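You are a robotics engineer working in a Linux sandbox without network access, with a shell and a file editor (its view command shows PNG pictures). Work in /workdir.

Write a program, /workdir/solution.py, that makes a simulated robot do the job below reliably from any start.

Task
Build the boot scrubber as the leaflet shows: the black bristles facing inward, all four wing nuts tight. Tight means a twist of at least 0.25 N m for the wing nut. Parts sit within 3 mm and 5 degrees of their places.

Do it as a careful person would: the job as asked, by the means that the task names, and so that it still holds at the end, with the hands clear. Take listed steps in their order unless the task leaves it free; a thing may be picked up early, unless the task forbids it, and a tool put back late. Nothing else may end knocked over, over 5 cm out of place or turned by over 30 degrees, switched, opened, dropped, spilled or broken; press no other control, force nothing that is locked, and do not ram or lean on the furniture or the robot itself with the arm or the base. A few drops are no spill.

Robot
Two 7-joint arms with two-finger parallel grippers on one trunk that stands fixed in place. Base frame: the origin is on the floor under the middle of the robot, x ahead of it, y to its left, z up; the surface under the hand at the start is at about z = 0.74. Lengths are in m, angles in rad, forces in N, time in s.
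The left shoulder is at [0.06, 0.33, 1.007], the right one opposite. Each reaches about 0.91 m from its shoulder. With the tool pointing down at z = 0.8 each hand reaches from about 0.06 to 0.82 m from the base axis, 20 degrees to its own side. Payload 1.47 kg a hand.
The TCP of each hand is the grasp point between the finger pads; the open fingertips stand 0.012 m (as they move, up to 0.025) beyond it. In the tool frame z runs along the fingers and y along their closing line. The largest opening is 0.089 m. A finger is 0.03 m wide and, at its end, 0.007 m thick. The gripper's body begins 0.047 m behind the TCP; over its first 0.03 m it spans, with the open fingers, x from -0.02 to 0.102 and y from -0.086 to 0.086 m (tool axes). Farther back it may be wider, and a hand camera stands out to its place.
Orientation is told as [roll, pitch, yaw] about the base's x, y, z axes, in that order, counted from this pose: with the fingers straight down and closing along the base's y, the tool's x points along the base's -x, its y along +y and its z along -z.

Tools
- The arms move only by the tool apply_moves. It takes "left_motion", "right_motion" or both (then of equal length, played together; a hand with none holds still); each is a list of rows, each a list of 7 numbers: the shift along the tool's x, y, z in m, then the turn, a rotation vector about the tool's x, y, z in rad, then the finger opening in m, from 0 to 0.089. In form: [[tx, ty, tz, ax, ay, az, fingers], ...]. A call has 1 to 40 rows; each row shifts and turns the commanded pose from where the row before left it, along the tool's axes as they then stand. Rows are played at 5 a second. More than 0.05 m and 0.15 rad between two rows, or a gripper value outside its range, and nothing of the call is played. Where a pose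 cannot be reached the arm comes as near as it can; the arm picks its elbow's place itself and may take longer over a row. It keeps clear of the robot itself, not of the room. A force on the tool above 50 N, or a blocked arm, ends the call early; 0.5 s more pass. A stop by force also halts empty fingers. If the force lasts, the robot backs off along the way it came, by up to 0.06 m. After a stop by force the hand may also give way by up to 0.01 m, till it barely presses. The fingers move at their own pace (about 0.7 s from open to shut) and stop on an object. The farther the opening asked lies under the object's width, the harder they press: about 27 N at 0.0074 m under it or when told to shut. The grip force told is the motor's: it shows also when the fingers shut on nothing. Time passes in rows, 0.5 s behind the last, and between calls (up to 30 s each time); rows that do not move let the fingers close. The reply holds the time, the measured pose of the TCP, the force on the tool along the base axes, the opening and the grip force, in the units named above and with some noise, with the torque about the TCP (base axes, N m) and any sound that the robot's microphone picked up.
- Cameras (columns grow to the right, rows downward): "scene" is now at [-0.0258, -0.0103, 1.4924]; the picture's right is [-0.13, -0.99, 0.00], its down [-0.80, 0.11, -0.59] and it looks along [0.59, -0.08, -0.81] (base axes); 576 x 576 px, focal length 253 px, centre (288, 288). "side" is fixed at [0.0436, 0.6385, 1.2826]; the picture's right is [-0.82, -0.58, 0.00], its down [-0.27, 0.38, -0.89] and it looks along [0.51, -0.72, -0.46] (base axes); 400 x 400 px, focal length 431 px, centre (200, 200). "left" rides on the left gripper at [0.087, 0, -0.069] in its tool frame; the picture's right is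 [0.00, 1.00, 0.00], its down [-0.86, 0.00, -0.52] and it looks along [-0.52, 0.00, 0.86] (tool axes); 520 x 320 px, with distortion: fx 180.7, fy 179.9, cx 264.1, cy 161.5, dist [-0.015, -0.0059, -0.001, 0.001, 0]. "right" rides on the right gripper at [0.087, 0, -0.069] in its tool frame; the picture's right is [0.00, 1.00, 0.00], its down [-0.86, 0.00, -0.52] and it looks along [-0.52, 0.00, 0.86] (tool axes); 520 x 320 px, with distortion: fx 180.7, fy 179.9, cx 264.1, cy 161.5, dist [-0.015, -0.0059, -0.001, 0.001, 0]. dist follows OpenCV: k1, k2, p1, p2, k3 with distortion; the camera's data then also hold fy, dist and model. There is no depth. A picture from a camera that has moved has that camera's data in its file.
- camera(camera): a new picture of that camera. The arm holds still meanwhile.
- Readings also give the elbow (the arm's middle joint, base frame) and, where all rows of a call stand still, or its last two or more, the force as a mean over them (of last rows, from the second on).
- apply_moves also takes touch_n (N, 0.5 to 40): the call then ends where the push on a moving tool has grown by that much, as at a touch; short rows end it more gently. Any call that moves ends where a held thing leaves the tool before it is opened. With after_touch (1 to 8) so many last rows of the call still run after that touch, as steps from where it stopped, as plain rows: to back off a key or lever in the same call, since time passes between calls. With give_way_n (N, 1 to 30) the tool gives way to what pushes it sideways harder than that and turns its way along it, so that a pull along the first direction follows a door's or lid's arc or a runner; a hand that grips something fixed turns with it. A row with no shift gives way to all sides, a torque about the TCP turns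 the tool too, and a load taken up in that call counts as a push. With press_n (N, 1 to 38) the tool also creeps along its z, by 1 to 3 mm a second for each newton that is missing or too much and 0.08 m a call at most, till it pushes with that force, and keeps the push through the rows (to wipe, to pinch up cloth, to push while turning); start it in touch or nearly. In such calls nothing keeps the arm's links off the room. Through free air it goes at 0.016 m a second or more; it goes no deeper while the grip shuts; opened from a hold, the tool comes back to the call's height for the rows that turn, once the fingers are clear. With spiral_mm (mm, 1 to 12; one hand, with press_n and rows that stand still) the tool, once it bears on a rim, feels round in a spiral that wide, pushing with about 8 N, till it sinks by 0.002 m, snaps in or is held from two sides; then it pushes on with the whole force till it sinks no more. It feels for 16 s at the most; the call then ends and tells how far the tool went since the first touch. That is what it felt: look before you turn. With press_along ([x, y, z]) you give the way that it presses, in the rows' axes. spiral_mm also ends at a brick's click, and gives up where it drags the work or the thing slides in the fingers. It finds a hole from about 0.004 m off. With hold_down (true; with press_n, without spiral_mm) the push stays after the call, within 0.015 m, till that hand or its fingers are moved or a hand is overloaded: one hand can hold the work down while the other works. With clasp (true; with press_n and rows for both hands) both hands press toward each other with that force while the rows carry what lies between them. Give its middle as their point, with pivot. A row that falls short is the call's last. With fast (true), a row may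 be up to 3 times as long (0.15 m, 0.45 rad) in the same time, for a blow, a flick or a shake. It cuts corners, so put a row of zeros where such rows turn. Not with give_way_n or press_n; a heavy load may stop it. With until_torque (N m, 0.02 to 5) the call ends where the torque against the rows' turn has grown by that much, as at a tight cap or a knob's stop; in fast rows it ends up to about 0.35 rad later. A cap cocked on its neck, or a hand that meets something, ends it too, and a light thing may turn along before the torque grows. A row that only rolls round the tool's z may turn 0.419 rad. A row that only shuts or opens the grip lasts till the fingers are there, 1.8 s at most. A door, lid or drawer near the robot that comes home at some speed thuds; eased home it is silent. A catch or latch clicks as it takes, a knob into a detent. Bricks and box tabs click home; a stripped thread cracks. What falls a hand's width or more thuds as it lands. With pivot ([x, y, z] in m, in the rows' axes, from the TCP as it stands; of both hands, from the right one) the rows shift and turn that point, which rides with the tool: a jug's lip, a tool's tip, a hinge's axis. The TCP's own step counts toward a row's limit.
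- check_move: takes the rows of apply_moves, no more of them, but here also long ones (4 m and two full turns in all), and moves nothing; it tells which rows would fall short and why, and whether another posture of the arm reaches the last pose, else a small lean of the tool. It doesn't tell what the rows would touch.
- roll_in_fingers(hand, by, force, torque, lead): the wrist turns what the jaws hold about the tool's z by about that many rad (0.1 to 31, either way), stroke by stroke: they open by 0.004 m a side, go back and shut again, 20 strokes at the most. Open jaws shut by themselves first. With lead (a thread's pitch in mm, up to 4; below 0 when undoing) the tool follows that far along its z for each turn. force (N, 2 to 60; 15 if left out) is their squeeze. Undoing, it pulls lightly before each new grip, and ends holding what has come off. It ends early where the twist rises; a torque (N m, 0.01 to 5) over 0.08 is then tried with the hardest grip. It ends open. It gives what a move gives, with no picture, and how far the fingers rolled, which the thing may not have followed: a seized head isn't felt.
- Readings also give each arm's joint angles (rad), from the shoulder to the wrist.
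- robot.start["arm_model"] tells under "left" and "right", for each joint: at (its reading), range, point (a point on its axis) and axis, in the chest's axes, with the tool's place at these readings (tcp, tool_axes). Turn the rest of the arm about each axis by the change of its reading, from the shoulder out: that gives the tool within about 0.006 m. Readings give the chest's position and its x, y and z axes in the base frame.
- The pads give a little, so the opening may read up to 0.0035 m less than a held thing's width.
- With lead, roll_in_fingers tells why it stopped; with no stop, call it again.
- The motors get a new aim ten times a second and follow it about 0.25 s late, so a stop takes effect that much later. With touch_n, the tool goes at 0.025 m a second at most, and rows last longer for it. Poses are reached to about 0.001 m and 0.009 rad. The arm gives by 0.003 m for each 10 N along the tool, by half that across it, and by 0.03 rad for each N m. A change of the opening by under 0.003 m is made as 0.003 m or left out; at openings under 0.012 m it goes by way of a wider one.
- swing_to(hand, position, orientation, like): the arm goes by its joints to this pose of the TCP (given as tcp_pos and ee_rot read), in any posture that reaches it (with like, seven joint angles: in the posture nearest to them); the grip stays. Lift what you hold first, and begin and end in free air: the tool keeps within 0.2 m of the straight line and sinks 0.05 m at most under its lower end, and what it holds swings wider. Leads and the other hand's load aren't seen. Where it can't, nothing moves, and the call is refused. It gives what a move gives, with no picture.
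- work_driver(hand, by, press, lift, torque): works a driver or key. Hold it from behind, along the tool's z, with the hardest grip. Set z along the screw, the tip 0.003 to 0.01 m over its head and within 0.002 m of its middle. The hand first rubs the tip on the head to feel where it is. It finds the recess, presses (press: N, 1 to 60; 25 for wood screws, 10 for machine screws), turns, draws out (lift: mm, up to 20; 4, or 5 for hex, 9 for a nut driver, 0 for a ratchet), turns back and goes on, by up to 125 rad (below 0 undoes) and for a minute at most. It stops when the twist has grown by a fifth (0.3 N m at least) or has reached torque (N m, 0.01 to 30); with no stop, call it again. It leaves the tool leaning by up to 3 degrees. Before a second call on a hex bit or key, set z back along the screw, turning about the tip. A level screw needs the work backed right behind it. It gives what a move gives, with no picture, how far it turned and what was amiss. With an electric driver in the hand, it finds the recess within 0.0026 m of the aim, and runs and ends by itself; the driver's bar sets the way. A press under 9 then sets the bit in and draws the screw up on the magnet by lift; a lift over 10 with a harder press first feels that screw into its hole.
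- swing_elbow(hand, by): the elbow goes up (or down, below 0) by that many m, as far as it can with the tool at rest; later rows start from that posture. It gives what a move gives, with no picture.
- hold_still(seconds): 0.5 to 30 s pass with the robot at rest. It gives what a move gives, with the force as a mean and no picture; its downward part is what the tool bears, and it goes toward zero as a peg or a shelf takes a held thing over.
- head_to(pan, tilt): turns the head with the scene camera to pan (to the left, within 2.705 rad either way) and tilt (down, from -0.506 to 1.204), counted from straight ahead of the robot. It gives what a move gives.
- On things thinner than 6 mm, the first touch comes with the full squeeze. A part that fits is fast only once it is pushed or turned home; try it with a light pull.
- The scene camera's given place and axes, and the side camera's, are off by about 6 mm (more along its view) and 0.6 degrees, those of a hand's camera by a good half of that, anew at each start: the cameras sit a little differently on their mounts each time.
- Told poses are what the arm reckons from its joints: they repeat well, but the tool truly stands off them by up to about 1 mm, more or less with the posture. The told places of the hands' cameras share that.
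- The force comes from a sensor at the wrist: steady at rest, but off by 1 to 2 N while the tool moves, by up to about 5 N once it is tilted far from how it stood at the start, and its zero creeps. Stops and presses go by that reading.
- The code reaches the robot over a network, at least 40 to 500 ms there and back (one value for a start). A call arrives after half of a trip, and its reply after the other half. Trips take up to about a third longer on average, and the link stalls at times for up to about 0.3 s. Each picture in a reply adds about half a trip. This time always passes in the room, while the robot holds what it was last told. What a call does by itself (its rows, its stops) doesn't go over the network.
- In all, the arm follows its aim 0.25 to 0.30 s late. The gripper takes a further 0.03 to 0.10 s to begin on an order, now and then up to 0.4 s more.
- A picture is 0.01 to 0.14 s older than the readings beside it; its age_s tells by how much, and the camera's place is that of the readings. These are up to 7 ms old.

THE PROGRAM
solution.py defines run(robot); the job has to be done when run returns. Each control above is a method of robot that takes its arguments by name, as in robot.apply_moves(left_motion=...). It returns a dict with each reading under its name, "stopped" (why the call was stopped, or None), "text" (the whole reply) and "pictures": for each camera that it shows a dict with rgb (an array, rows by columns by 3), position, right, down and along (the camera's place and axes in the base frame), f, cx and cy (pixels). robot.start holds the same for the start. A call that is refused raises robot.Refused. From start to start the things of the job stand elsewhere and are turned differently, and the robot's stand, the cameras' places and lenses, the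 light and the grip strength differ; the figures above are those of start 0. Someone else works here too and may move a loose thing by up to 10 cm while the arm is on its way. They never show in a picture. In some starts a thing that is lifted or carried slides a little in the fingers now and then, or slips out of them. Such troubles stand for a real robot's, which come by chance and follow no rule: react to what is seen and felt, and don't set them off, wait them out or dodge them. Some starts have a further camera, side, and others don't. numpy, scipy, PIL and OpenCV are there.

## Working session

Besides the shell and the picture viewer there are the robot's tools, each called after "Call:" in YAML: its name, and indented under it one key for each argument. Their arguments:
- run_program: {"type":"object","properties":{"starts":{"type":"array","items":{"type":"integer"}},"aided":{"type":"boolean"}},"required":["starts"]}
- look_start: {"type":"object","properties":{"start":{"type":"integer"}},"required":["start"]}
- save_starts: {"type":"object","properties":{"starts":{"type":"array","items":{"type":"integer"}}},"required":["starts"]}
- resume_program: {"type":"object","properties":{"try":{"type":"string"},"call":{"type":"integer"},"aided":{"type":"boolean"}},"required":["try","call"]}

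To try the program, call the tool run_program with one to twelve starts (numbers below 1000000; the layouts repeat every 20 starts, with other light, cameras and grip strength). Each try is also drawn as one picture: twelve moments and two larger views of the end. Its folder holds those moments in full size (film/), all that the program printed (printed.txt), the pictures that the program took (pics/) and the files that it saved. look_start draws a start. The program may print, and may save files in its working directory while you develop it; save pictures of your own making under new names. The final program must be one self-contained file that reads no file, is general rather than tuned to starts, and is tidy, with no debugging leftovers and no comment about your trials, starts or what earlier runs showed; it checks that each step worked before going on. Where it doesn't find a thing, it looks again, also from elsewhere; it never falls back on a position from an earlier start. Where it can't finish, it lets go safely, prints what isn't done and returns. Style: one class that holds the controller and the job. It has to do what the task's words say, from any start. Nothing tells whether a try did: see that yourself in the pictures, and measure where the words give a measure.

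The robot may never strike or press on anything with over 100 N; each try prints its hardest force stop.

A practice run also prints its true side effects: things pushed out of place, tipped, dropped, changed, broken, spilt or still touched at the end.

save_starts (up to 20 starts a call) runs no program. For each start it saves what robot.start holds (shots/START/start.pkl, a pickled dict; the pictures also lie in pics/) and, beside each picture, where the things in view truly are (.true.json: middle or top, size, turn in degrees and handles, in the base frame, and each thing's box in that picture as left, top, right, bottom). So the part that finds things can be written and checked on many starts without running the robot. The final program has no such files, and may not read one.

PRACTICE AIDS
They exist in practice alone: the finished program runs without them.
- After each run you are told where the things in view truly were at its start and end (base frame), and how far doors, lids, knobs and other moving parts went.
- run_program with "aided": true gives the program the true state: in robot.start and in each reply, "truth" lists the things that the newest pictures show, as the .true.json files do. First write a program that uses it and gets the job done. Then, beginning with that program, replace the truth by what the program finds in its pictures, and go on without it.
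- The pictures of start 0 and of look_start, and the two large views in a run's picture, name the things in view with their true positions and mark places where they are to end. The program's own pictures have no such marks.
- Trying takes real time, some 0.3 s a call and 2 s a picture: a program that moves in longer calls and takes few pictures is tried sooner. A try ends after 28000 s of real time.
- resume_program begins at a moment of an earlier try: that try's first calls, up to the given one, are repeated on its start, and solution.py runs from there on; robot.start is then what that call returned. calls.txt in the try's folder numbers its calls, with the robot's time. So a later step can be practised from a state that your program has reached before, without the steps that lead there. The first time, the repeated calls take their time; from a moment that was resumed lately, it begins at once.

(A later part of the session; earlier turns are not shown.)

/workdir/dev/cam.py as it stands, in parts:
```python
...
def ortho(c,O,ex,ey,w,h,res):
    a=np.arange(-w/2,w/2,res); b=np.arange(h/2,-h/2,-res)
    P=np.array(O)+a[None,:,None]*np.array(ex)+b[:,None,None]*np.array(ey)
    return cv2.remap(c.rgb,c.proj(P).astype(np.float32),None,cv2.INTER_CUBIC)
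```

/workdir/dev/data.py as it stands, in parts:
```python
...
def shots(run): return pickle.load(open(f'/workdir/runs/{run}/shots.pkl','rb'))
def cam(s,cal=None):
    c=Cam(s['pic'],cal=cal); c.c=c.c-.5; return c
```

Call:
run_program:
  starts: [20,21,22,23,25,27,28,32,33,34,36,37]
  aided: true

```text
start 20: the program ran to its end; ended at 124 s after 66 calls; force stops 0; side effects: none; picture: runs/007_start20/film.png
truly, at the start (base frame, m): scrubber frame middle [0.481, -0.053, 0.794], turned -1.0 degrees; sole brush middle [0.565, 0.186, 0.761], turned -85.0 degrees; side brush middle [0.574, 0.292, 0.76], turned -78.0 degrees; sole brush middle [0.552, -0.247, 0.761], turned 98.0 degrees; side brush middle [0.693, -0.387, 0.76], turned -120.0 degrees; mud bar middle [0.392, 0.215, 0.766], turned -101.0 degrees; wing nut middle [0.663, -0.006, 0.751], turned -67.0 degrees; wing nut middle [0.347, -0.342, 0.751], turned 59.0 degrees; wing nut middle [0.343, -0.232, 0.751], turned -80.0 degrees; wing nut middle [0.408, -0.5, 0.751], turned 67.0 degrees; peg board middle [0.399, -0.305, 0.748], turned -90.0 degrees; slotted rest middle [0.392, 0.215, 0.748], turned -101.0 degrees
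truly, at the end (base frame, m): scrubber frame middle [0.481, -0.053, 0.794], turned -1.0 degrees; sole brush middle [0.565, 0.186, 0.761], turned -85.0 degrees; side brush middle [0.574, 0.292, 0.76], turned -78.0 degrees; sole brush middle [0.552, -0.247, 0.761], turned 98.0 degrees; side brush middle [0.693, -0.387, 0.76], turned -120.0 degrees; mud bar middle [0.392, 0.215, 0.766], turned -101.0 degrees; wing nut middle [0.663, -0.006, 0.751], turned -67.0 degrees; wing nut middle [0.347, -0.342, 0.751], turned 59.0 degrees; wing nut middle [0.343, -0.232, 0.751], turned -80.0 degrees; wing nut middle [0.408, -0.5, 0.751], turned 67.0 degrees; peg board middle [0.399, -0.305, 0.748], turned -90.0 degrees; slotted rest middle [0.392, 0.215, 0.748], turned -101.0 degrees

start 21: the program ran to its end; ended at 145 s after 66 calls; force stops 0; side effects: none; picture: runs/007_start21/film.png
truly, at the start (base frame, m): scrubber frame middle [0.516, -0.056, 0.794], turned -12.0 degrees; sole brush middle [0.617, 0.173, 0.761], turned 117.0 degrees; side brush middle [0.467, 0.322, 0.76], turned 108.0 degrees; sole brush middle [0.591, -0.245, 0.761], turned -91.0 degrees; side brush middle [0.522, -0.352, 0.76], turned -91.0 degrees; mud bar middle [0.322, 0.187, 0.766], turned -89.0 degrees; wing nut middle [0.31, -0.023, 0.751], turned 127.0 degrees; wing nut middle [0.318, -0.157, 0.751], turned -102.0 degrees; wing nut middle [0.383, -0.519, 0.751], turned 151.0 degrees; wing nut middle [0.521, -0.439, 0.751], turned 178.0 degrees; slotted rest middle [0.322, 0.187, 0.748], turned -89.0 degrees; peg board middle [0.349, -0.355, 0.748], turned -90.0 degrees
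truly, at the end (base frame, m): scrubber frame middle [0.516, -0.056, 0.794], turned -12.0 degrees; sole brush middle [0.617, 0.173, 0.761], turned 117.0 degrees; side brush middle [0.467, 0.322, 0.76], turned 108.0 degrees; sole brush middle [0.591, -0.245, 0.761], turned -91.0 degrees; side brush middle [0.522, -0.352, 0.76], turned -91.0 degrees; mud bar middle [0.322, 0.187, 0.766], turned -89.0 degrees; wing nut middle [0.31, -0.023, 0.751], turned 127.0 degrees; wing nut middle [0.318, -0.157, 0.751], turned -102.0 degrees; wing nut middle [0.383, -0.519, 0.751], turned 151.0 degrees; wing nut middle [0.521, -0.439, 0.751], turned 178.0 degrees; peg board middle [0.349, -0.355, 0.748], turned -90.0 degrees; slotted rest middle [0.322, 0.187, 0.748], turned -89.0 degrees

start 22: the program ran to its end; ended at 127 s after 66 calls; force stops 0; side effects: none; picture: runs/007_start22/film.png
truly, at the start (base frame, m): scrubber frame middle [0.483, 0.077, 0.794], turned -98.0 degrees; sole brush middle [0.481, 0.286, 0.761], turned -89.0 degrees; side brush middle [0.554, 0.439, 0.76], turned 49.0 degrees; sole brush middle [0.581, -0.16, 0.761], turned 80.0 degrees; side brush middle [0.443, -0.392, 0.76], turned 2.0 degrees; mud bar middle [0.38, 0.402, 0.766], turned -97.0 degrees; wing nut middle [0.517, -0.245, 0.751], turned -62.0 degrees; wing nut middle [0.315, 0.19, 0.751], turned -80.0 degrees; wing nut middle [0.305, -0.262, 0.751], turned -96.0 degrees; wing nut middle [0.388, -0.13, 0.759], turned -176.0 degrees; peg board middle [0.365, -0.214, 0.748], turned -92.0 degrees; slotted rest middle [0.38, 0.402, 0.748], turned -97.0 degrees
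truly, at the end (base frame, m): scrubber frame middle [0.483, 0.077, 0.794], turned -98.0 degrees; sole brush middle [0.481, 0.286, 0.761], turned -89.0 degrees; side brush middle [0.554, 0.439, 0.76], turned 49.0 degrees; sole brush middle [0.581, -0.16, 0.761], turned 80.0 degrees; side brush middle [0.443, -0.392, 0.76], turned 2.0 degrees; mud bar middle [0.38, 0.402, 0.766], turned -97.0 degrees; wing nut middle [0.517, -0.245, 0.751], turned -62.0 degrees; wing nut middle [0.315, 0.19, 0.751], turned -80.0 degrees; wing nut middle [0.305, -0.262, 0.751], turned -96.0 degrees; wing nut middle [0.388, -0.13, 0.759], turned -176.0 degrees; slotted rest middle [0.38, 0.402, 0.748], turned -97.0 degrees; peg board middle [0.365, -0.214, 0.748], turned -92.0 degrees

start 23: the program ran to its end; ended at 145 s after 67 calls; force stops 0; side effects: none; picture: runs/007_start23/film.png
truly, at the start (base frame, m): scrubber frame middle [0.45, 0.029, 0.794], turned -81.0 degrees; sole brush middle [0.433, 0.269, 0.761], turned -93.0 degrees; side brush middle [0.563, 0.384, 0.76], turned 70.0 degrees; sole brush middle [0.449, -0.191, 0.761], turned -87.0 degrees; side brush middle [0.531, -0.32, 0.76], turned -131.0 degrees; mud bar middle [0.282, 0.321, 0.766], turned -99.0 degrees; wing nut middle [0.27, -0.007, 0.751], turned -146.0 degrees; wing nut middle [0.299, -0.225, 0.759], turned 0.0 degrees; wing nut middle [0.255, -0.168, 0.751], turned 83.0 degrees; wing nut middle [0.373, -0.349, 0.751], turned 66.0 degrees; slotted rest middle [0.282, 0.321, 0.748], turned -99.0 degrees; peg board middle [0.299, -0.255, 0.748], turned -90.0 degrees; scrubber leaflet middle [0.745, 0.061, 0.873], turned -80.0 degrees
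truly, at the end (base frame, m): scrubber frame middle [0.45, 0.029, 0.794], turned -81.0 degrees; sole brush middle [0.433, 0.269, 0.761], turned -93.0 degrees; side brush middle [0.563, 0.384, 0.76], turned 70.0 degrees; sole brush middle [0.449, -0.191, 0.761], turned -87.0 degrees; side brush middle [0.531, -0.32, 0.76], turned -131.0 degrees; mud bar middle [0.282, 0.321, 0.766], turned -99.0 degrees; wing nut middle [0.27, -0.007, 0.751], turned -146.0 degrees; wing nut middle [0.299, -0.225, 0.759], turned 0.0 degrees; wing nut middle [0.255, -0.168, 0.751], turned 83.0 degrees; wing nut middle [0.373, -0.349, 0.751], turned 66.0 degrees; slotted rest middle [0.282, 0.321, 0.748], turned -99.0 degrees; peg board middle [0.299, -0.255, 0.748], turned -90.0 degrees

start 25: the program ran to its end; ended at 123 s after 68 calls; force stops 0; side effects: none; picture: runs/007_start25/film.png
truly, at the start (base frame, m): scrubber frame middle [0.434, 0.049, 0.794], turned -90.0 degrees; sole brush middle [0.375, 0.295, 0.761], turned 4.0 degrees; side brush middle [0.527, 0.371, 0.76], turned -54.0 degrees; sole brush middle [0.485, -0.134, 0.761], turned -88.0 degrees; side brush middle [0.45, -0.26, 0.76], turned 84.0 degrees; mud bar middle [0.285, 0.328, 0.766], turned -99.0 degrees; wing nut middle [0.41, -0.436, 0.751], turned -64.0 degrees; wing nut middle [0.447, -0.341, 0.751], turned -139.0 degrees; wing nut middle [0.264, -0.102, 0.751], turned -74.0 degrees; wing nut middle [0.377, -0.363, 0.751], turned 0.0 degrees; peg board middle [0.299, -0.255, 0.748], turned -90.0 degrees; slotted rest middle [0.285, 0.328, 0.748], turned -99.0 degrees; scrubber leaflet middle [0.749, 0.019, 0.873], turned -73.0 degrees
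truly, at the end (base frame, m): scrubber frame middle [0.434, 0.049, 0.794], turned -90.0 degrees; sole brush middle [0.375, 0.295, 0.761], turned 4.0 degrees; side brush middle [0.527, 0.371, 0.76], turned -54.0 degrees; sole brush middle [0.485, -0.134, 0.761], turned -88.0 degrees; side brush middle [0.45, -0.26, 0.76], turned 84.0 degrees; mud bar middle [0.285, 0.328, 0.766], turned -99.0 degrees; wing nut middle [0.41, -0.436, 0.751], turned -64.0 degrees; wing nut middle [0.447, -0.341, 0.751], turned -139.0 degrees; wing nut middle [0.264, -0.102, 0.751], turned -74.0 degrees; wing nut middle [0.377, -0.363, 0.751], turned 0.0 degrees; slotted rest middle [0.285, 0.328, 0.748], turned -99.0 degrees; peg board middle [0.299, -0.255, 0.748], turned -90.0 degrees

start 27: the program ran to its end; ended at 134 s after 68 calls; force stops 0; side effects: none; picture: runs/007_start27/film.png
truly, at the start (base frame, m): scrubber frame middle [0.59, 0.027, 0.794], turned 92.0 degrees; sole brush middle [0.629, 0.257, 0.761], turned -78.0 degrees; side brush middle [0.663, 0.387, 0.76], turned -114.0 degrees; sole brush middle [0.593, -0.184, 0.761], turned 105.0 degrees; side brush middle [0.775, -0.318, 0.76], turned -69.0 degrees; mud bar middle [0.43, 0.248, 0.766], turned -85.0 degrees; wing nut middle [0.578, -0.422, 0.751], turned -97.0 degrees; wing nut middle [0.395, -0.203, 0.751], turned 160.0 degrees; wing nut middle [0.532, -0.3, 0.751], turned -160.0 degrees; wing nut middle [0.44, -0.147, 0.759], turned 8.0 degrees; peg board middle [0.449, -0.255, 0.748], turned -90.0 degrees; slotted rest middle [0.43, 0.248, 0.748], turned -85.0 degrees
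truly, at the end (base frame, m): scrubber frame middle [0.59, 0.027, 0.794], turned 92.0 degrees; sole brush middle [0.629, 0.257, 0.761], turned -78.0 degrees; side brush middle [0.663, 0.387, 0.76], turned -114.0 degrees; sole brush middle [0.593, -0.184, 0.761], turned 105.0 degrees; side brush middle [0.775, -0.318, 0.76], turned -69.0 degrees; mud bar middle [0.43, 0.248, 0.766], turned -85.0 degrees; wing nut middle [0.578, -0.422, 0.751], turned -97.0 degrees; wing nut middle [0.395, -0.203, 0.751], turned 160.0 degrees; wing nut middle [0.532, -0.3, 0.751], turned -160.0 degrees; wing nut middle [0.44, -0.147, 0.759], turned 8.0 degrees; slotted rest middle [0.43, 0.248, 0.748], turned -85.0 degrees; peg board middle [0.449, -0.255, 0.748], turned -90.0 degrees

start 28: the program ran to its end; ended at 155 s after 70 calls; force stops 0; side effects: none; picture: runs/007_start28/film.png
truly, at the start (base frame, m): scrubber frame middle [0.423, 0.004, 0.794], turned 173.0 degrees; sole brush middle [0.453, 0.194, 0.761], turned -85.0 degrees; side brush middle [0.503, 0.362, 0.76], turned 30.0 degrees; sole brush middle [0.476, -0.187, 0.761], turned -94.0 degrees; side brush middle [0.41, -0.392, 0.76], turned -8.0 degrees; mud bar middle [0.296, 0.285, 0.766], turned -80.0 degrees; wing nut middle [0.333, -0.45, 0.751], turned -177.0 degrees; wing nut middle [0.513, -0.264, 0.751], turned 51.0 degrees; wing nut middle [0.256, -0.472, 0.751], turned -85.0 degrees; wing nut middle [0.291, -0.203, 0.759], turned -20.0 degrees; scrubber leaflet middle [0.699, -0.008, 0.873], turned -92.0 degrees; peg board middle [0.294, -0.284, 0.748], turned -76.0 degrees; slotted rest middle [0.296, 0.285, 0.748], turned -80.0 degrees
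truly, at the end (base frame, m): scrubber frame middle [0.423, 0.004, 0.794], turned 173.0 degrees; sole brush middle [0.453, 0.194, 0.761], turned -85.0 degrees; side brush middle [0.503, 0.362, 0.76], turned 30.0 degrees; sole brush middle [0.476, -0.187, 0.761], turned -94.0 degrees; side brush middle [0.41, -0.392, 0.76], turned -8.0 degrees; mud bar middle [0.296, 0.285, 0.766], turned -80.0 degrees; wing nut middle [0.333, -0.45, 0.751], turned -177.0 degrees; wing nut middle [0.513, -0.264, 0.751], turned 51.0 degrees; wing nut middle [0.256, -0.472, 0.751], turned -85.0 degrees; wing nut middle [0.291, -0.203, 0.759], turned -20.0 degrees; slotted rest middle [0.296, 0.285, 0.748], turned -80.0 degrees; peg board middle [0.294, -0.284, 0.748], turned -76.0 degrees

start 32: the program ran to its end; ended at 139 s after 69 calls; force stops 0; side effects: none; picture: runs/007_start32/film.png
truly, at the start (base frame, m): scrubber frame middle [0.479, -0.041, 0.794], turned -180.0 degrees; sole brush middle [0.518, 0.17, 0.761], turned 122.0 degrees; side brush middle [0.459, 0.335, 0.76], turned -54.0 degrees; sole brush middle [0.539, -0.211, 0.761], turned 98.0 degrees; side brush middle [0.501, -0.422, 0.76], turned -27.0 degrees; mud bar middle [0.365, 0.16, 0.766], turned -98.0 degrees; wing nut middle [0.346, -0.488, 0.751], turned 7.0 degrees; wing nut middle [0.378, -0.528, 0.751], turned 3.0 degrees; wing nut middle [0.509, -0.284, 0.751], turned 4.0 degrees; wing nut middle [0.312, -0.378, 0.759], turned -34.0 degrees; peg board middle [0.293, -0.33, 0.748], turned -82.0 degrees; slotted rest middle [0.365, 0.16, 0.748], turned -98.0 degrees; scrubber leaflet middle [0.749, -0.065, 0.873], turned -92.0 degrees
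truly, at the end (base frame, m): scrubber frame middle [0.479, -0.041, 0.794], turned -180.0 degrees; sole brush middle [0.518, 0.17, 0.761], turned 122.0 degrees; side brush middle [0.459, 0.335, 0.76], turned -54.0 degrees; sole brush middle [0.539, -0.211, 0.761], turned 98.0 degrees; side brush middle [0.501, -0.422, 0.76], turned -27.0 degrees; mud bar middle [0.365, 0.16, 0.766], turned -98.0 degrees; wing nut middle [0.346, -0.488, 0.751], turned 7.0 degrees; wing nut middle [0.378, -0.528, 0.751], turned 3.0 degrees; wing nut middle [0.509, -0.284, 0.751], turned 4.0 degrees; wing nut middle [0.312, -0.378, 0.759], turned -34.0 degrees; peg board middle [0.293, -0.33, 0.748], turned -82.0 degrees

start 33: the program ran to its end; ended at 133 s after 71 calls; force stops 0; side effects: none; picture: runs/007_start33/film.png
truly, at the start (base frame, m): scrubber frame middle [0.411, 0.08, 0.794], turned -89.0 degrees; sole brush middle [0.477, 0.322, 0.761], turned -130.0 degrees; side brush middle [0.504, 0.465, 0.76], turned -95.0 degrees; sole brush middle [0.588, 0.083, 0.761], turned -1.0 degrees; side brush middle [0.512, -0.189, 0.76], turned -85.0 degrees; mud bar middle [0.341, 0.336, 0.766], turned -95.0 degrees; wing nut middle [0.368, -0.232, 0.759], turned 114.0 degrees; wing nut middle [0.526, -0.309, 0.751], turned -172.0 degrees; wing nut middle [0.481, -0.257, 0.751], turned 166.0 degrees; wing nut middle [0.411, -0.391, 0.751], turned 100.0 degrees; peg board middle [0.357, -0.199, 0.748], turned -93.0 degrees; slotted rest middle [0.341, 0.336, 0.748], turned -95.0 degrees
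truly, at the end (base frame, m): scrubber frame middle [0.411, 0.08, 0.794], turned -89.0 degrees; sole brush middle [0.477, 0.322, 0.761], turned -130.0 degrees; side brush middle [0.504, 0.465, 0.76], turned -95.0 degrees; sole brush middle [0.588, 0.083, 0.761], turned -1.0 degrees; side brush middle [0.512, -0.189, 0.76], turned -85.0 degrees; mud bar middle [0.341, 0.336, 0.766], turned -95.0 degrees; wing nut middle [0.368, -0.232, 0.759], turned 114.0 degrees; wing nut middle [0.526, -0.309, 0.751], turned -172.0 degrees; wing nut middle [0.481, -0.257, 0.751], turned 166.0 degrees; wing nut middle [0.411, -0.391, 0.751], turned 100.0 degrees; slotted rest middle [0.341, 0.336, 0.748], turned -95.0 degrees; peg board middle [0.357, -0.199, 0.748], turned -93.0 degrees

start 34: the program ran to its end; ended at 135 s after 68 calls; force stops 0; side effects: none; picture: runs/007_start34/film.png
truly, at the start (base frame, m): scrubber frame middle [0.405, -0.081, 0.794], turned -91.0 degrees; sole brush middle [0.482, 0.127, 0.761], turned 102.0 degrees; side brush middle [0.478, 0.264, 0.76], turned -59.0 degrees; sole brush middle [0.431, -0.309, 0.761], turned -88.0 degrees; side brush middle [0.449, -0.471, 0.76], turned 171.0 degrees; mud bar middle [0.278, 0.214, 0.766], turned -94.0 degrees; wing nut middle [0.285, -0.519, 0.751], turned 165.0 degrees; wing nut middle [0.245, -0.217, 0.751], turned 62.0 degrees; wing nut middle [0.248, -0.385, 0.751], turned 108.0 degrees; wing nut middle [0.298, -0.298, 0.759], turned 79.0 degrees; peg board middle [0.299, -0.355, 0.748], turned -90.0 degrees; slotted rest middle [0.278, 0.214, 0.748], turned -94.0 degrees
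truly, at the end (base frame, m): scrubber frame middle [0.405, -0.081, 0.794], turned -91.0 degrees; sole brush middle [0.482, 0.127, 0.761], turned 102.0 degrees; side brush middle [0.478, 0.264, 0.76], turned -59.0 degrees; sole brush middle [0.431, -0.309, 0.761], turned -88.0 degrees; side brush middle [0.449, -0.471, 0.76], turned 171.0 degrees; mud bar middle [0.278, 0.214, 0.766], turned -94.0 degrees; wing nut middle [0.285, -0.519, 0.751], turned 165.0 degrees; wing nut middle [0.245, -0.217, 0.751], turned 62.0 degrees; wing nut middle [0.248, -0.385, 0.751], turned 108.0 degrees; wing nut middle [0.298, -0.298, 0.759], turned 79.0 degrees; peg board middle [0.299, -0.355, 0.748], turned -90.0 degrees; slotted rest middle [0.278, 0.214, 0.748], turned -94.0 degrees

start 36: the program ran to its end; ended at 146 s after 70 calls; force stops 0; side effects: none; picture: runs/007_start36/film.png
truly, at the start (base frame, m): scrubber frame middle [0.501, 0.034, 0.794], turned -97.0 degrees; sole brush middle [0.499, 0.23, 0.761], turned -93.0 degrees; side brush middle [0.635, 0.372, 0.76], turned -20.0 degrees; sole brush middle [0.539, -0.18, 0.761], turned -79.0 degrees; side brush middle [0.597, -0.273, 0.76], turned -90.0 degrees; mud bar middle [0.327, 0.313, 0.766], turned -94.0 degrees; wing nut middle [0.571, -0.345, 0.751], turned 53.0 degrees; wing nut middle [0.501, -0.436, 0.751], turned -63.0 degrees; wing nut middle [0.364, -0.34, 0.759], turned -49.0 degrees; wing nut middle [0.327, -0.428, 0.751], turned -123.0 degrees; peg board middle [0.365, -0.271, 0.748], turned -90.0 degrees; slotted rest middle [0.327, 0.313, 0.748], turned -94.0 degrees; scrubber leaflet middle [0.812, 0.033, 0.873], turned -85.0 degrees
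truly, at the end (base frame, m): scrubber frame middle [0.501, 0.034, 0.794], turned -97.0 degrees; sole brush middle [0.499, 0.23, 0.761], turned -93.0 degrees; side brush middle [0.635, 0.372, 0.76], turned -20.0 degrees; sole brush middle [0.539, -0.18, 0.761], turned -79.0 degrees; side brush middle [0.597, -0.273, 0.76], turned -90.0 degrees; mud bar middle [0.327, 0.313, 0.766], turned -94.0 degrees; wing nut middle [0.571, -0.345, 0.751], turned 53.0 degrees; wing nut middle [0.501, -0.436, 0.751], turned -63.0 degrees; wing nut middle [0.364, -0.34, 0.759], turned -49.0 degrees; wing nut middle [0.327, -0.428, 0.751], turned -123.0 degrees; slotted rest middle [0.327, 0.313, 0.748], turned -94.0 degrees; peg board middle [0.365, -0.271, 0.748], turned -90.0 degrees

start 37: the program ran to its end; ended at 135 s after 69 calls; force stops 0; side effects: none; picture: runs/007_start37/film.png
truly, at the start (base frame, m): scrubber frame middle [0.505, 0.084, 0.794], turned 175.0 degrees; sole brush middle [0.6, 0.279, 0.761], turned -92.0 degrees; side brush middle [0.513, 0.426, 0.76], turned 161.0 degrees; sole brush middle [0.592, -0.117, 0.761], turned -82.0 degrees; side brush middle [0.555, -0.214, 0.76], turned -95.0 degrees; mud bar middle [0.399, 0.298, 0.766], turned -68.0 degrees; wing nut middle [0.505, -0.296, 0.751], turned 40.0 degrees; wing nut middle [0.345, -0.106, 0.751], turned -2.0 degrees; wing nut middle [0.699, -0.185, 0.751], turned 162.0 degrees; wing nut middle [0.328, -0.265, 0.751], turned -132.0 degrees; peg board middle [0.399, -0.205, 0.748], turned -90.0 degrees; slotted rest middle [0.399, 0.298, 0.748], turned -68.0 degrees
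truly, at the end (base frame, m): scrubber frame middle [0.505, 0.084, 0.794], turned 175.0 degrees; sole brush middle [0.6, 0.279, 0.761], turned -92.0 degrees; side brush middle [0.513, 0.426, 0.76], turned 161.0 degrees; sole brush middle [0.592, -0.117, 0.761], turned -82.0 degrees; side brush middle [0.555, -0.214, 0.76], turned -95.0 degrees; mud bar middle [0.399, 0.298, 0.766], turned -68.0 degrees; wing nut middle [0.505, -0.296, 0.751], turned 40.0 degrees; wing nut middle [0.345, -0.106, 0.751], turned -2.0 degrees; wing nut middle [0.699, -0.185, 0.751], turned 162.0 degrees; wing nut middle [0.328, -0.265, 0.751], turned -132.0 degrees; slotted rest middle [0.399, 0.298, 0.748], turned -68.0 degrees; peg board middle [0.399, -0.205, 0.748], turned -90.0 degrees
```

```bash
cd /workdir; ls; ls dev runs; cat dev/cam.py dev/data.py dev/mlib.py; cat solution.py
```

```text
dev
pics
runs
shots
solution.py
start0
view
dev:
__pycache__
cal0.py
cal0_left.npy
cal0_right.npy
cal1.npy
cal1.py
cal1l.npy
cam.py
crop.py
data.py
lf.py
mlib.py
mont.py
ov1.py
ov2.py
ov3.py
survey.py
xlib.py

runs:
002_start1
003_start0
004_start0
005_start0
006_start10
006_start11
006_start15
006_start4
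006_start6
006_start9
007_start20
007_start21
007_start22
007_start23
007_start25
007_start27
007_start28
007_start32
007_start33
007_start34
007_start36
007_start37
import numpy as np, cv2, json, glob
from scipy.spatial.transform import Rotation as Rot
from scipy.optimize import least_squares
from scipy import ndimage as ndi
def Rz(a): c,s=np.cos(a),np.sin(a); return np.array([[c,-s,0],[s,c,0],[0,0,1.]])
class Cam:
    def __init__(s,d,rgb=None,cal=None):
        s.rgb=d.get('rgb') if rgb is None else rgb
        s.p0=np.array(d['position'],float); R=np.array([d['right'],d['down'],d['along']],float).T
        u,_,v=np.linalg.svd(R); s.R0=u@v
        s.f=np.array([d['f'],d.get('fy',d['f'])]); s.c=np.array([d['cx'],d['cy']]); s.k=np.array(d.get('dist',np.zeros(5)),float)
        s.set(np.zeros(6) if cal is None else cal)
    def set(s,cal):
        s.p=s.p0+s.R0@cal[:3]; s.R=s.R0@Rot.from_rotvec(cal[3:6]).as_matrix()
        s.dc=np.array(cal[6:8]) if len(cal)>=8 else np.zeros(2)
        s.df=1+cal[8] if len(cal)>=9 else 1
        return s
    def proj(s,P):
        q=(np.asarray(P,float)-s.p)@s.R; z=np.maximum(q[...,2],1e-3); x=np.clip(q[...,0]/z,-2,2); y=np.clip(q[...,1]/z,-2,2)
        k1,k2,p1,p2,k3=s.k; r=x*x+y*y; rr=np.minimum(r,3.5); g=1+rr*(k1+rr*(k2+rr*k3))
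        return np.stack([x*g+2*p1*x*y+p2*(r+2*x*x),y*g+p1*(r+2*y*y)+2*p2*x*y],-1)*s.f*s.df+s.c+s.dc
    def ray(s,uv):
        t=(np.asarray(uv,float)-s.c-s.dc)/(s.f*s.df); x,y=t[...,0].copy(),t[...,1].copy(); k1,k2,p1,p2,k3=s.k
        for _ in range(12):
            r=x*x+y*y; g=1+r*(k1+r*(k2+r*k3))
            x,y=(t[...,0]-2*p1*x*y-p2*(r+2*x*x))/g,(t[...,1]-p1*(r+2*y*y)-2*p2*x*y)/g
        return np.stack([x,y,np.ones_like(x)],-1)@s.R.T
    def on(s,uv,z):
        d=s.ray(uv); return s.p+d*((z-s.p[2])/d[...,2])[...,None]
def load(f,cal=None):
    return Cam(json.load(open(f[:-4]+'.json')),cv2.imread(f)[...,::-1].copy(),cal)
def samp(im,uv):
    sh=uv.shape[:-1]; u=uv.reshape(-1,2).astype(np.float32); n=len(u); W=1024; pad=(-n)%W
    u=np.vstack([u,np.zeros((pad,2),np.float32)]).reshape(-1,W,2)
    o=cv2.remap(im,u,None,cv2.INTER_CUBIC,borderMode=cv2.BORDER_REPLICATE)
    return o.reshape((-1,)+im.shape[2:])[:n].reshape(sh+im.shape[2:])
def ortho(c,O,ex,ey,w,h,res):
    a=np.arange(-w/2,w/2,res); b=np.arange(h/2,-h/2,-res)
    P=np.array(O)+a[None,:,None]*np.array(ex)+b[:,None,None]*np.array(ey)
    return cv2.remap(c.rgb,c.proj(P).astype(np.float32),None,cv2.INTER_CUBIC)
import pickle,glob,numpy as np,cv2
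from cam import *
def shots(run): return pickle.load(open(f'/workdir/runs/{run}/shots.pkl','rb'))
def cam(s,cal=None):
    c=Cam(s['pic'],cal=cal); c.c=c.c-.5; return c
import numpy as np, pickle, time
from scipy.spatial.transform import Rotation as Rot
np.set_printoptions(precision=4,suppress=True,linewidth=160)
R0=np.diag([-1.,1,-1]); SIDE={'left':1,'right':-1}
def axes(yaw,pitch=0,roll=0): return Rot.from_euler('xyz',[roll,pitch,yaw]).as_matrix()@R0
def wrap(a): return (a+np.pi)%(2*np.pi)-np.pi
def sh(h): return np.array([.06,.33*SIDE[h],1.007])
def heading(h,p): d=p-sh(h); return np.arctan2(d[1],d[0])
class M:
    def __init__(s,robot):
        s.r=robot; s.last=robot.start; s.shots=[]; s.w={h:.089 for h in SIDE}; s.cmd={}
        for h in SIDE: s.sync(h)
    def sync(s,h):
        r,p,y=s.last[h+'_ee_rot']; s.cmd[h]=np.array([*s.last[h+'_tcp_pos'],y,p,r])
    def wrist(s,h):
        w=SIDE[h]*(s.cmd[h][3]-heading(h,s.cmd[h][:3])); q=s.last[h+'_joint angles'][6]+np.pi
        return q+wrap(w-q)
    def yaw(s,h,p,w): return heading(h,np.array(p))+SIDE[h]*w
    def rows(s,h,p,yaw,pitch=0):
        a=s.cmd[h]; b=np.array([*p,yaw,pitch,0]); w0=s.wrist(h); w1=(SIDE[h]*(yaw-heading(h,b[:3]))+.1)%(2*np.pi)-.1
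        n=int(max(1,np.ceil(np.linalg.norm(b[:3]-a[:3])/.04),np.ceil(np.hypot(abs(w1-w0)+abs(heading(h,a[:3])-heading(h,b[:3])),pitch-a[4])/.135)))
        out=[];p0,Ra=a[:3],axes(*a[3:])
        y0=heading(h,a[:3])+SIDE[h]*w0; y1=heading(h,b[:3])+SIDE[h]*w1
        for t in np.arange(1,n+1)/n:
            c=a+(b-a)*t; Rb=axes(y0+(y1-y0)*t,c[4],c[5])
            out.append([float(v) for v in(*(Ra.T@(c[:3]-p0)),*Rot.from_matrix(Ra.T@Rb).as_rotvec(),s.w[h])]); p0,Ra=c[:3],Rb
        return out,b
    def go(s,h,p,yaw,pitch=0,pad=1):
        rows,b=s.rows(h,p,yaw,pitch); rows+=[[0]*6+[s.w[h]]]*pad
        for i in range(0,len(rows),40):
            s.last=s.r.apply_moves(**{h+'_motion':rows[i:i+40]})
        L=s.last; e=np.array(L[h+'_tcp_pos'])-b[:3]; ey=wrap(L[h+'_ee_rot'][2]-yaw); s.cmd[h]=b
        bad=L['stopped'] or np.linalg.norm(e)>.003 or abs(ey)>.02
        print('go',h[0],b[:4],'r%.3f w%.2f'%(np.linalg.norm((b[:3]-sh(h))[:2]),s.wrist(h)),L[h+'_joint angles'],L[h+'_elbow'],('SHORT',e,ey,L['text'].split('\n')[1]) if bad else '')
        if bad: s.sync(h)
    def pic(s,c,tag=''):
        r=s.r.camera(camera=c); s.shots.append(dict(tag=tag,cam=c,pic=r['pictures'][c],truth=r.get('truth'),read={k:v for k,v in s.last.items() if k not in('pictures','truth','arm_model','text')})); return r
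def clip(h,p,m=.012):
    p=np.array(p,float); d=(p-sh(h))[:2]; R=np.sqrt(.6489**2-(p[2]+.247-1.007)**2)+.076-m; r=np.linalg.norm(d)
    if r>R: p[:2]=sh(h)[:2]+d*R/r
    if r<.24: p[:2]=sh(h)[:2]+d*.24/r
    return p
import sys; sys.path.insert(0,'/workdir/dev')
from mlib import *
def run(robot):
    sys.stdout=open('log.txt','w'); x=M(robot); T=robot.start['truth']
    def park(h):
        p=[.24,.48*SIDE[h],1.05]; x.go(h,p,x.yaw(h,p,.9))
    for h in('left','right') if robot.start['left_tcp_pos'][1]>0 else('right','left'): park(h)
    x.last=robot.head_to(pan=0,tilt=.95)
    T=x.pic('scene','scene')['truth']
    F=np.array([o for o in T if o['name']=='scrubber frame'][0]['centre'])

    for h in SIDE:
        for w,z,off in((1,1.0,.05),(2.3,.95,.0),(3.8,.95,.05),(5.3,.93,.07)):
            y=x.yaw(h,F,w); p=clip(h,[F[0]+off*np.cos(y),F[1]+off*np.sin(y),z]); x.go(h,p,y); x.pic(h,'cal')
        mine=[o for o in T if (o['centre'][1]>F[1]+.1)==(h=='left')]
        p=clip(h,[F[0],F[1]+.3*SIDE[h],1.0]); x.go(h,p,x.yaw(h,p,1)); x.pic(h,'survey')
        for o in mine:
            c=np.array(o['centre']); n=o['name']
            if 'brush' in n or 'bar' in n:
                y=np.radians(o['yaw'])+(np.pi/2 if 'brush' in n else 0)
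                w=(SIDE[h]*(y-heading(h,c))-.5)%np.pi+.5; y=x.yaw(h,c,w)
                p=clip(h,[c[0]+.03*np.cos(y),c[1]+.03*np.sin(y),.9]); x.go(h,p,y); x.pic(h,n)
            if 'nut' in n:
                for w,off in((1,.087),(2.4,.03))+(((3.8,.05),(5.2,.04)) if o['tilt']>10 else()):
                    y=x.yaw(h,c,w); p=clip(h,[c[0]+off*np.cos(y),c[1]+off*np.sin(y),.9])
                    x.go(h,p,y,pad=0)
                    if np.linalg.norm((p-F)[:2])>.27 : x.go(h,[p[0],p[1],.815],y); x.pic(h,n); x.go(h,p,y,pad=0)
                    else: x.go(h,[p[0],p[1],.875],y); x.pic(h,n)
        x.go(h,clip(h,[*x.cmd[h][:2],.95]),x.cmd[h][3],pad=0); park(h)
    pickle.dump(x.shots,open('shots.pkl','wb')); sys.stdout.flush()
```

```bash
cd /workdir; cat dev/cal1.py dev/xlib.py dev/mont.py dev/crop.py
```

```text
from cam import *
from cal0 import plate_pts,world
P='../runs/004_start0/pics/'
def fit(cams,x,rng,intr=True):
    obs=[]
    for c in cams:
        c.set(x[:9]); p=plate_pts(c,x[9:12],x[12:15]); X=world(p,x[9:12],x[12:15]); uv=c.proj(X)
        N=np.c_[p[:,3:5],p[:,0]*0]@Rz(x[11]).T; T=np.cross([0,0,1],N)
        t=c.proj(X+T*1e-3)-uv; t/=np.linalg.norm(t,axis=1)[:,None]+1e-9; n=np.c_[t[:,1],-t[:,0]]; n*=np.sign(((c.proj(X+N*1e-3)-uv)*n).sum(1))[:,None]
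        s=np.arange(-rng-1,rng+1.01,.25); g=c.rgb.astype(np.float32)[...,0]
        pr=np.mean([samp(g,uv[:,None]+n[:,None]*s[None,:,None]+t[:,None]*k) for k in(-1,0,1)],0)
        d=ndi.gaussian_filter1d(pr,2.5,axis=1,order=1)*4; i=d[:,4:-4].argmax(1)+4; k=np.arange(len(i))
        a,b,e=d[k,i-1],d[k,i],d[k,i+1]; off=s[i]+.25*.5*(a-e)/np.minimum(a-2*b+e,-1e-6)
        ok=(b>15)&(uv[:,0]>5)&(uv[:,0]<515)&(uv[:,1]>5)&(uv[:,1]<315)&(i>4)&(i<len(s)-5)&~((uv[:,1]>190)&(abs(abs(uv[:,0]-260)-115)<55))&(((X-c.p)@c.R[:,2])>.03)
        obs.append((c,p[ok],uv[ok]+n[ok]*off[ok,None],n[ok]))
    def res(x,sep=False):
        r=[((c.set(x[:9]).proj(world(p,x[9:12],x[12:15]))-u)*n).sum(1)+x[15]*(p[:,2]==0)+x[16]*(p[:,2]==1) for c,p,u,n in obs]
        if sep: return r
        return np.concatenate(r+[(x[12:14]-[.27,.225])*1e5,[(x[14]-.008)*1e3],x[6:9]*(0.01 if intr else 1e4)])
    x=least_squares(res,x,loss='cauchy',f_scale=.4,x_scale='jac').x
    return x,res(x,True),obs
np.set_printoptions(precision=4,suppress=True,linewidth=170)
if __name__!="__main__": raise_=None
import numpy as np, pickle, os, sys, time
from scipy.spatial.transform import Rotation as Rot
np.set_printoptions(precision=4,suppress=True,linewidth=160)
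R0=np.diag([-1.,1,-1])
def Rz(a): return Rot.from_rotvec([0,0,a]).as_matrix()
def rpy(r,p,y): return Rot.from_euler('xyz',[r,p,y]).as_matrix()@R0
class X:
    def __init__(s,robot):
        s.r=robot; s.last=robot.start; s.shots=[]
        s.w={h:.089 if s.last[h+'_width']>.085 else s.last[h+'_width'] for h in('left','right')}
        s.cmd={h:s.pose(h) for h in s.w}
    def pose(s,h):
        return np.array(s.last[h+'_tcp_pos']),rpy(*s.last[h+'_ee_rot'])
    def sync(s,h): s.cmd[h]=s.pose(h)
    def rep(s,h,tag=''):
        p1,R1=s.pose(h); p,R=s.cmd[h]; L=s.last
        print(f'{tag} t={L["t"]}',h[0],p1,'err',np.round((p1-p)*1e3,1),np.round(Rot.from_matrix(R1@R.T).as_rotvec()*1e3),'F',L[h+'_force'],'T',L[h+'_wrist_torque'],'w',L[h+'_width'],L[h+'_grip_force'],'q7',L[h+'_joint angles'][6],L['stopped'] or '',{k:v for k,v in L.items() if 'sound' in k})
    def go(s,h,p,R=None,w=None,n=None,pad=0,**k):
        p0,Ra=s.cmd[h]; p=np.array(p,float); R=Ra if R is None else R
        if w is not None: s.w[h]=w
        rv=Rot.from_matrix(Ra.T@R).as_rotvec()
        n=n or int(max(1,np.ceil(np.linalg.norm(p-p0)/.04),np.ceil(np.linalg.norm(rv)/.14)))
        rows=[];Rc=Ra
        for i in range(n):
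            rows.append([*(Rc.T@(p-p0)/n),*(rv/n),s.w[h]]); Rc=Rc@Rot.from_rotvec(rv/n).as_matrix()
        rows+=[[0]*6+[s.w[h]]]*pad
        s.last=s.r.apply_moves(**{h+'_motion':[[float(x) for x in r] for r in rows]},**k)
        s.cmd[h]=(p,R); s.rep(h,'go')
        p1,R1=s.pose(h)
        if s.last['stopped'] or np.linalg.norm(p1-p)>.004 or Rot.from_matrix(R1@R.T).magnitude()>.03: s.sync(h)
        return s.last
    def call(s,name,h,**k):
        s.last=getattr(s.r,name)(**k); s.rep(h,name); return s.last
    def pic(s,c,tag=''):
        r=s.r.camera(camera=c); s.shots.append((tag,c,r,s.last)); return r
    def truth(s,c,names):
        r=s.pic(c)
        for o in r.get('truth',[]):
            if any(n in o['name'] for n in names): print('   truth',o)
import sys,cv2,numpy as np
# mont.py out cols scale [rot] files...
out=sys.argv[1]; cols=int(sys.argv[2]); sc=float(sys.argv[3]); fs=sys.argv[4:]
rot=fs[0]=='rot'
if rot: fs=fs[1:]
ims=[]
for f in fs:
    im=cv2.imread(f)
    if rot: im=im[::-1,::-1]
    im=cv2.resize(im,None,fx=sc,fy=sc,interpolation=cv2.INTER_CUBIC if sc>1 else cv2.INTER_AREA)
    cv2.putText(im,f.split('/')[-1][:-4],(3,14),0,.5,(0,255,255),1); ims.append(im)
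H=max(i.shape[0] for i in ims); W=max(i.shape[1] for i in ims)
rows=-(-len(ims)//cols); M=np.zeros((rows*H,cols*W,3),np.uint8)
for k,i in enumerate(ims): M[k//cols*H:k//cols*H+i.shape[0],k%cols*W:k%cols*W+i.shape[1]]=i
cv2.imwrite(out,M)
import sys,cv2,numpy as np
# crop.py out cols scale x0 y0 x1 y1 files   (rotated 180)
out=sys.argv[1]; cols=int(sys.argv[2]); sc=float(sys.argv[3]); x0,y0,x1,y1=map(int,sys.argv[4:8]); ims=[]
for f in sys.argv[8:]:
    im=cv2.imread(f)[y0:y1,x0:x1][::-1,::-1]; im=cv2.resize(im,None,fx=sc,fy=sc,interpolation=cv2.INTER_CUBIC)
    cv2.putText(im,f.split('/')[-1][:-4],(3,14),0,.5,(0,255,255),1); ims.append(im)
H,W=ims[0].shape[:2]; rows=-(-len(ims)//cols); M=np.zeros((rows*H,cols*W,3),np.uint8)
for k,i in enumerate(ims): M[k//cols*H:k//cols*H+H,k%cols*W:k%cols*W+W]=i
cv2.imwrite(out,M)
```

View /workdir/start0/pics/000_scene.png

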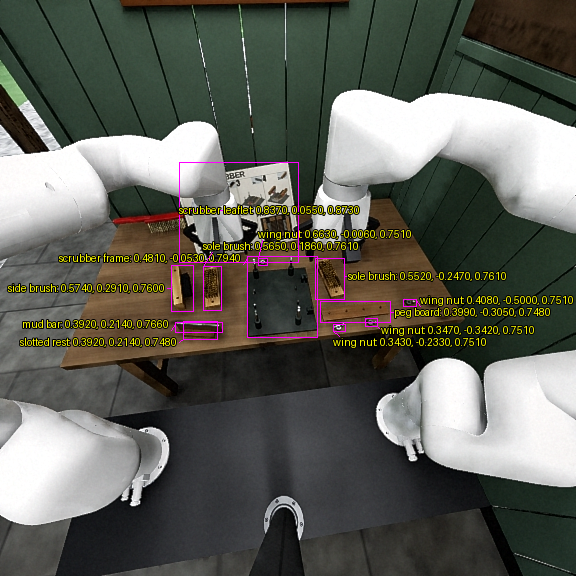

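```bash
cd /workdir/dev; cat > v1.py <<'E'
from data import *
import glob
runs=sorted(r.split('/')[-1] for r in glob.glob('../runs/00[67]*'))
ims=[]
for r in runs[:18]:
    S=shots(r); s=[s for s in S if s['tag']=='scene'][0]; c=cam(s)
    o=ortho(c,[.55,0,.75],[0,-1,0],[1,0,0],1.3,.7,.002)
    o=o[...,::-1].copy(); cv2.putText(o,r,(3,14),0,.5,(0,255,255),1); ims.append(o)
H,W=ims[0].shape[:2]
for k in range(2):
    M=np.vstack([np.hstack(ims[k*9+i*3:k*9+i*3+3]) for i in range(3)]); cv2.imwrite(f'../view/a{k}.png',M)
S=shots(runs[6]); print([(s['tag'],s['cam']) for s in S]); print(S[0]['truth'])
E
python v1.py
```

```text
[('scene', 'scene'), ('cal', 'left'), ('cal', 'left'), ('cal', 'left'), ('cal', 'left'), ('survey', 'left'), ('sole brush', 'left'), ('side brush', 'left'), ('mud bar', 'left'), ('cal', 'right'), ('cal', 'right'), ('cal', 'right'), ('cal', 'right'), ('survey', 'right'), ('sole brush', 'right'), ('side brush', 'right'), ('wing nut', 'right'), ('wing nut', 'right'), ('wing nut', 'right'), ('wing nut', 'right'), ('wing nut', 'right'), ('wing nut', 'right'), ('wing nut', 'right'), ('wing nut', 'right')]
[{'name': 'scrubber frame', 'centre': [0.481, -0.053, 0.794], 'size': [0.27, 0.225, 0.108], 'yaw': -1.0, 'tilt': 0, 'foot_top_z': [0.74, 0.848]}, {'name': 'sole brush', 'centre': [0.565, 0.186, 0.761], 'size': [0.05, 0.18, 0.042], 'yaw': -85.0, 'tilt': 0, 'foot_top_z': [0.74, 0.782]}, {'name': 'side brush', 'centre': [0.574, 0.292, 0.76], 'size': [0.056, 0.18, 0.04], 'yaw': -78.0, 'tilt': 0, 'foot_top_z': [0.74, 0.78]}, {'name': 'sole brush', 'centre': [0.552, -0.247, 0.761], 'size': [0.05, 0.18, 0.042], 'yaw': 98.0, 'tilt': 0, 'foot_top_z': [0.74, 0.782]}, {'name': 'side brush', 'centre': [0.693, -0.387, 0.76], 'size': [0.056, 0.18, 0.04], 'yaw': -120.0, 'tilt':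 0, 'foot_top_z': [0.74, 0.78]}, {'name': 'mud bar', 'centre': [0.392, 0.215, 0.766], 'size': [0.14, 0.006, 0.045], 'yaw': -101.0, 'tilt': 0, 'foot_top_z': [0.744, 0.789]}, {'name': 'wing nut', 'centre': [0.663, -0.006, 0.751], 'size': [0.041, 0.018, 0.021], 'yaw': -67.0, 'tilt': 0, 'foot_top_z': [0.74, 0.761]}, {'name': 'wing nut', 'centre': [0.347, -0.342, 0.751], 'size': [0.041, 0.018, 0.021], 'yaw': 59.0, 'tilt': 0, 'foot_top_z': [0.74, 0.761]}, {'name': 'wing nut', 'centre': [0.343, -0.232, 0.751], 'size': [0.041, 0.018, 0.021], 'yaw': -80.0, 'tilt': 0, 'foot_top_z': [0.74, 0.761]}, {'name': 'wing nut', 'centre': [0.408, -0.5, 0.751], 'size': [0.041, 0.018, 0.021], 'yaw': 67.0, 'tilt': 0, 'foot_top_z': [0.74, 0.761]}, {'name': 'peg board', 'centre': [0.399, -0.305, 0.748], 'size': [0.23, 0.05, 0.017], 'yaw': -90.0, 'tilt': 0, 'foot_top_z': [0.74, 0.757]}, {'name': 'slotted rest', 'centre': [0.392, 0.215, 0.748], 'size': [0.1, 0.05, 0.016], 'yaw': -101.0, 'tilt': 0, 'foot_top_z': [0.74, 0.756]}]
```

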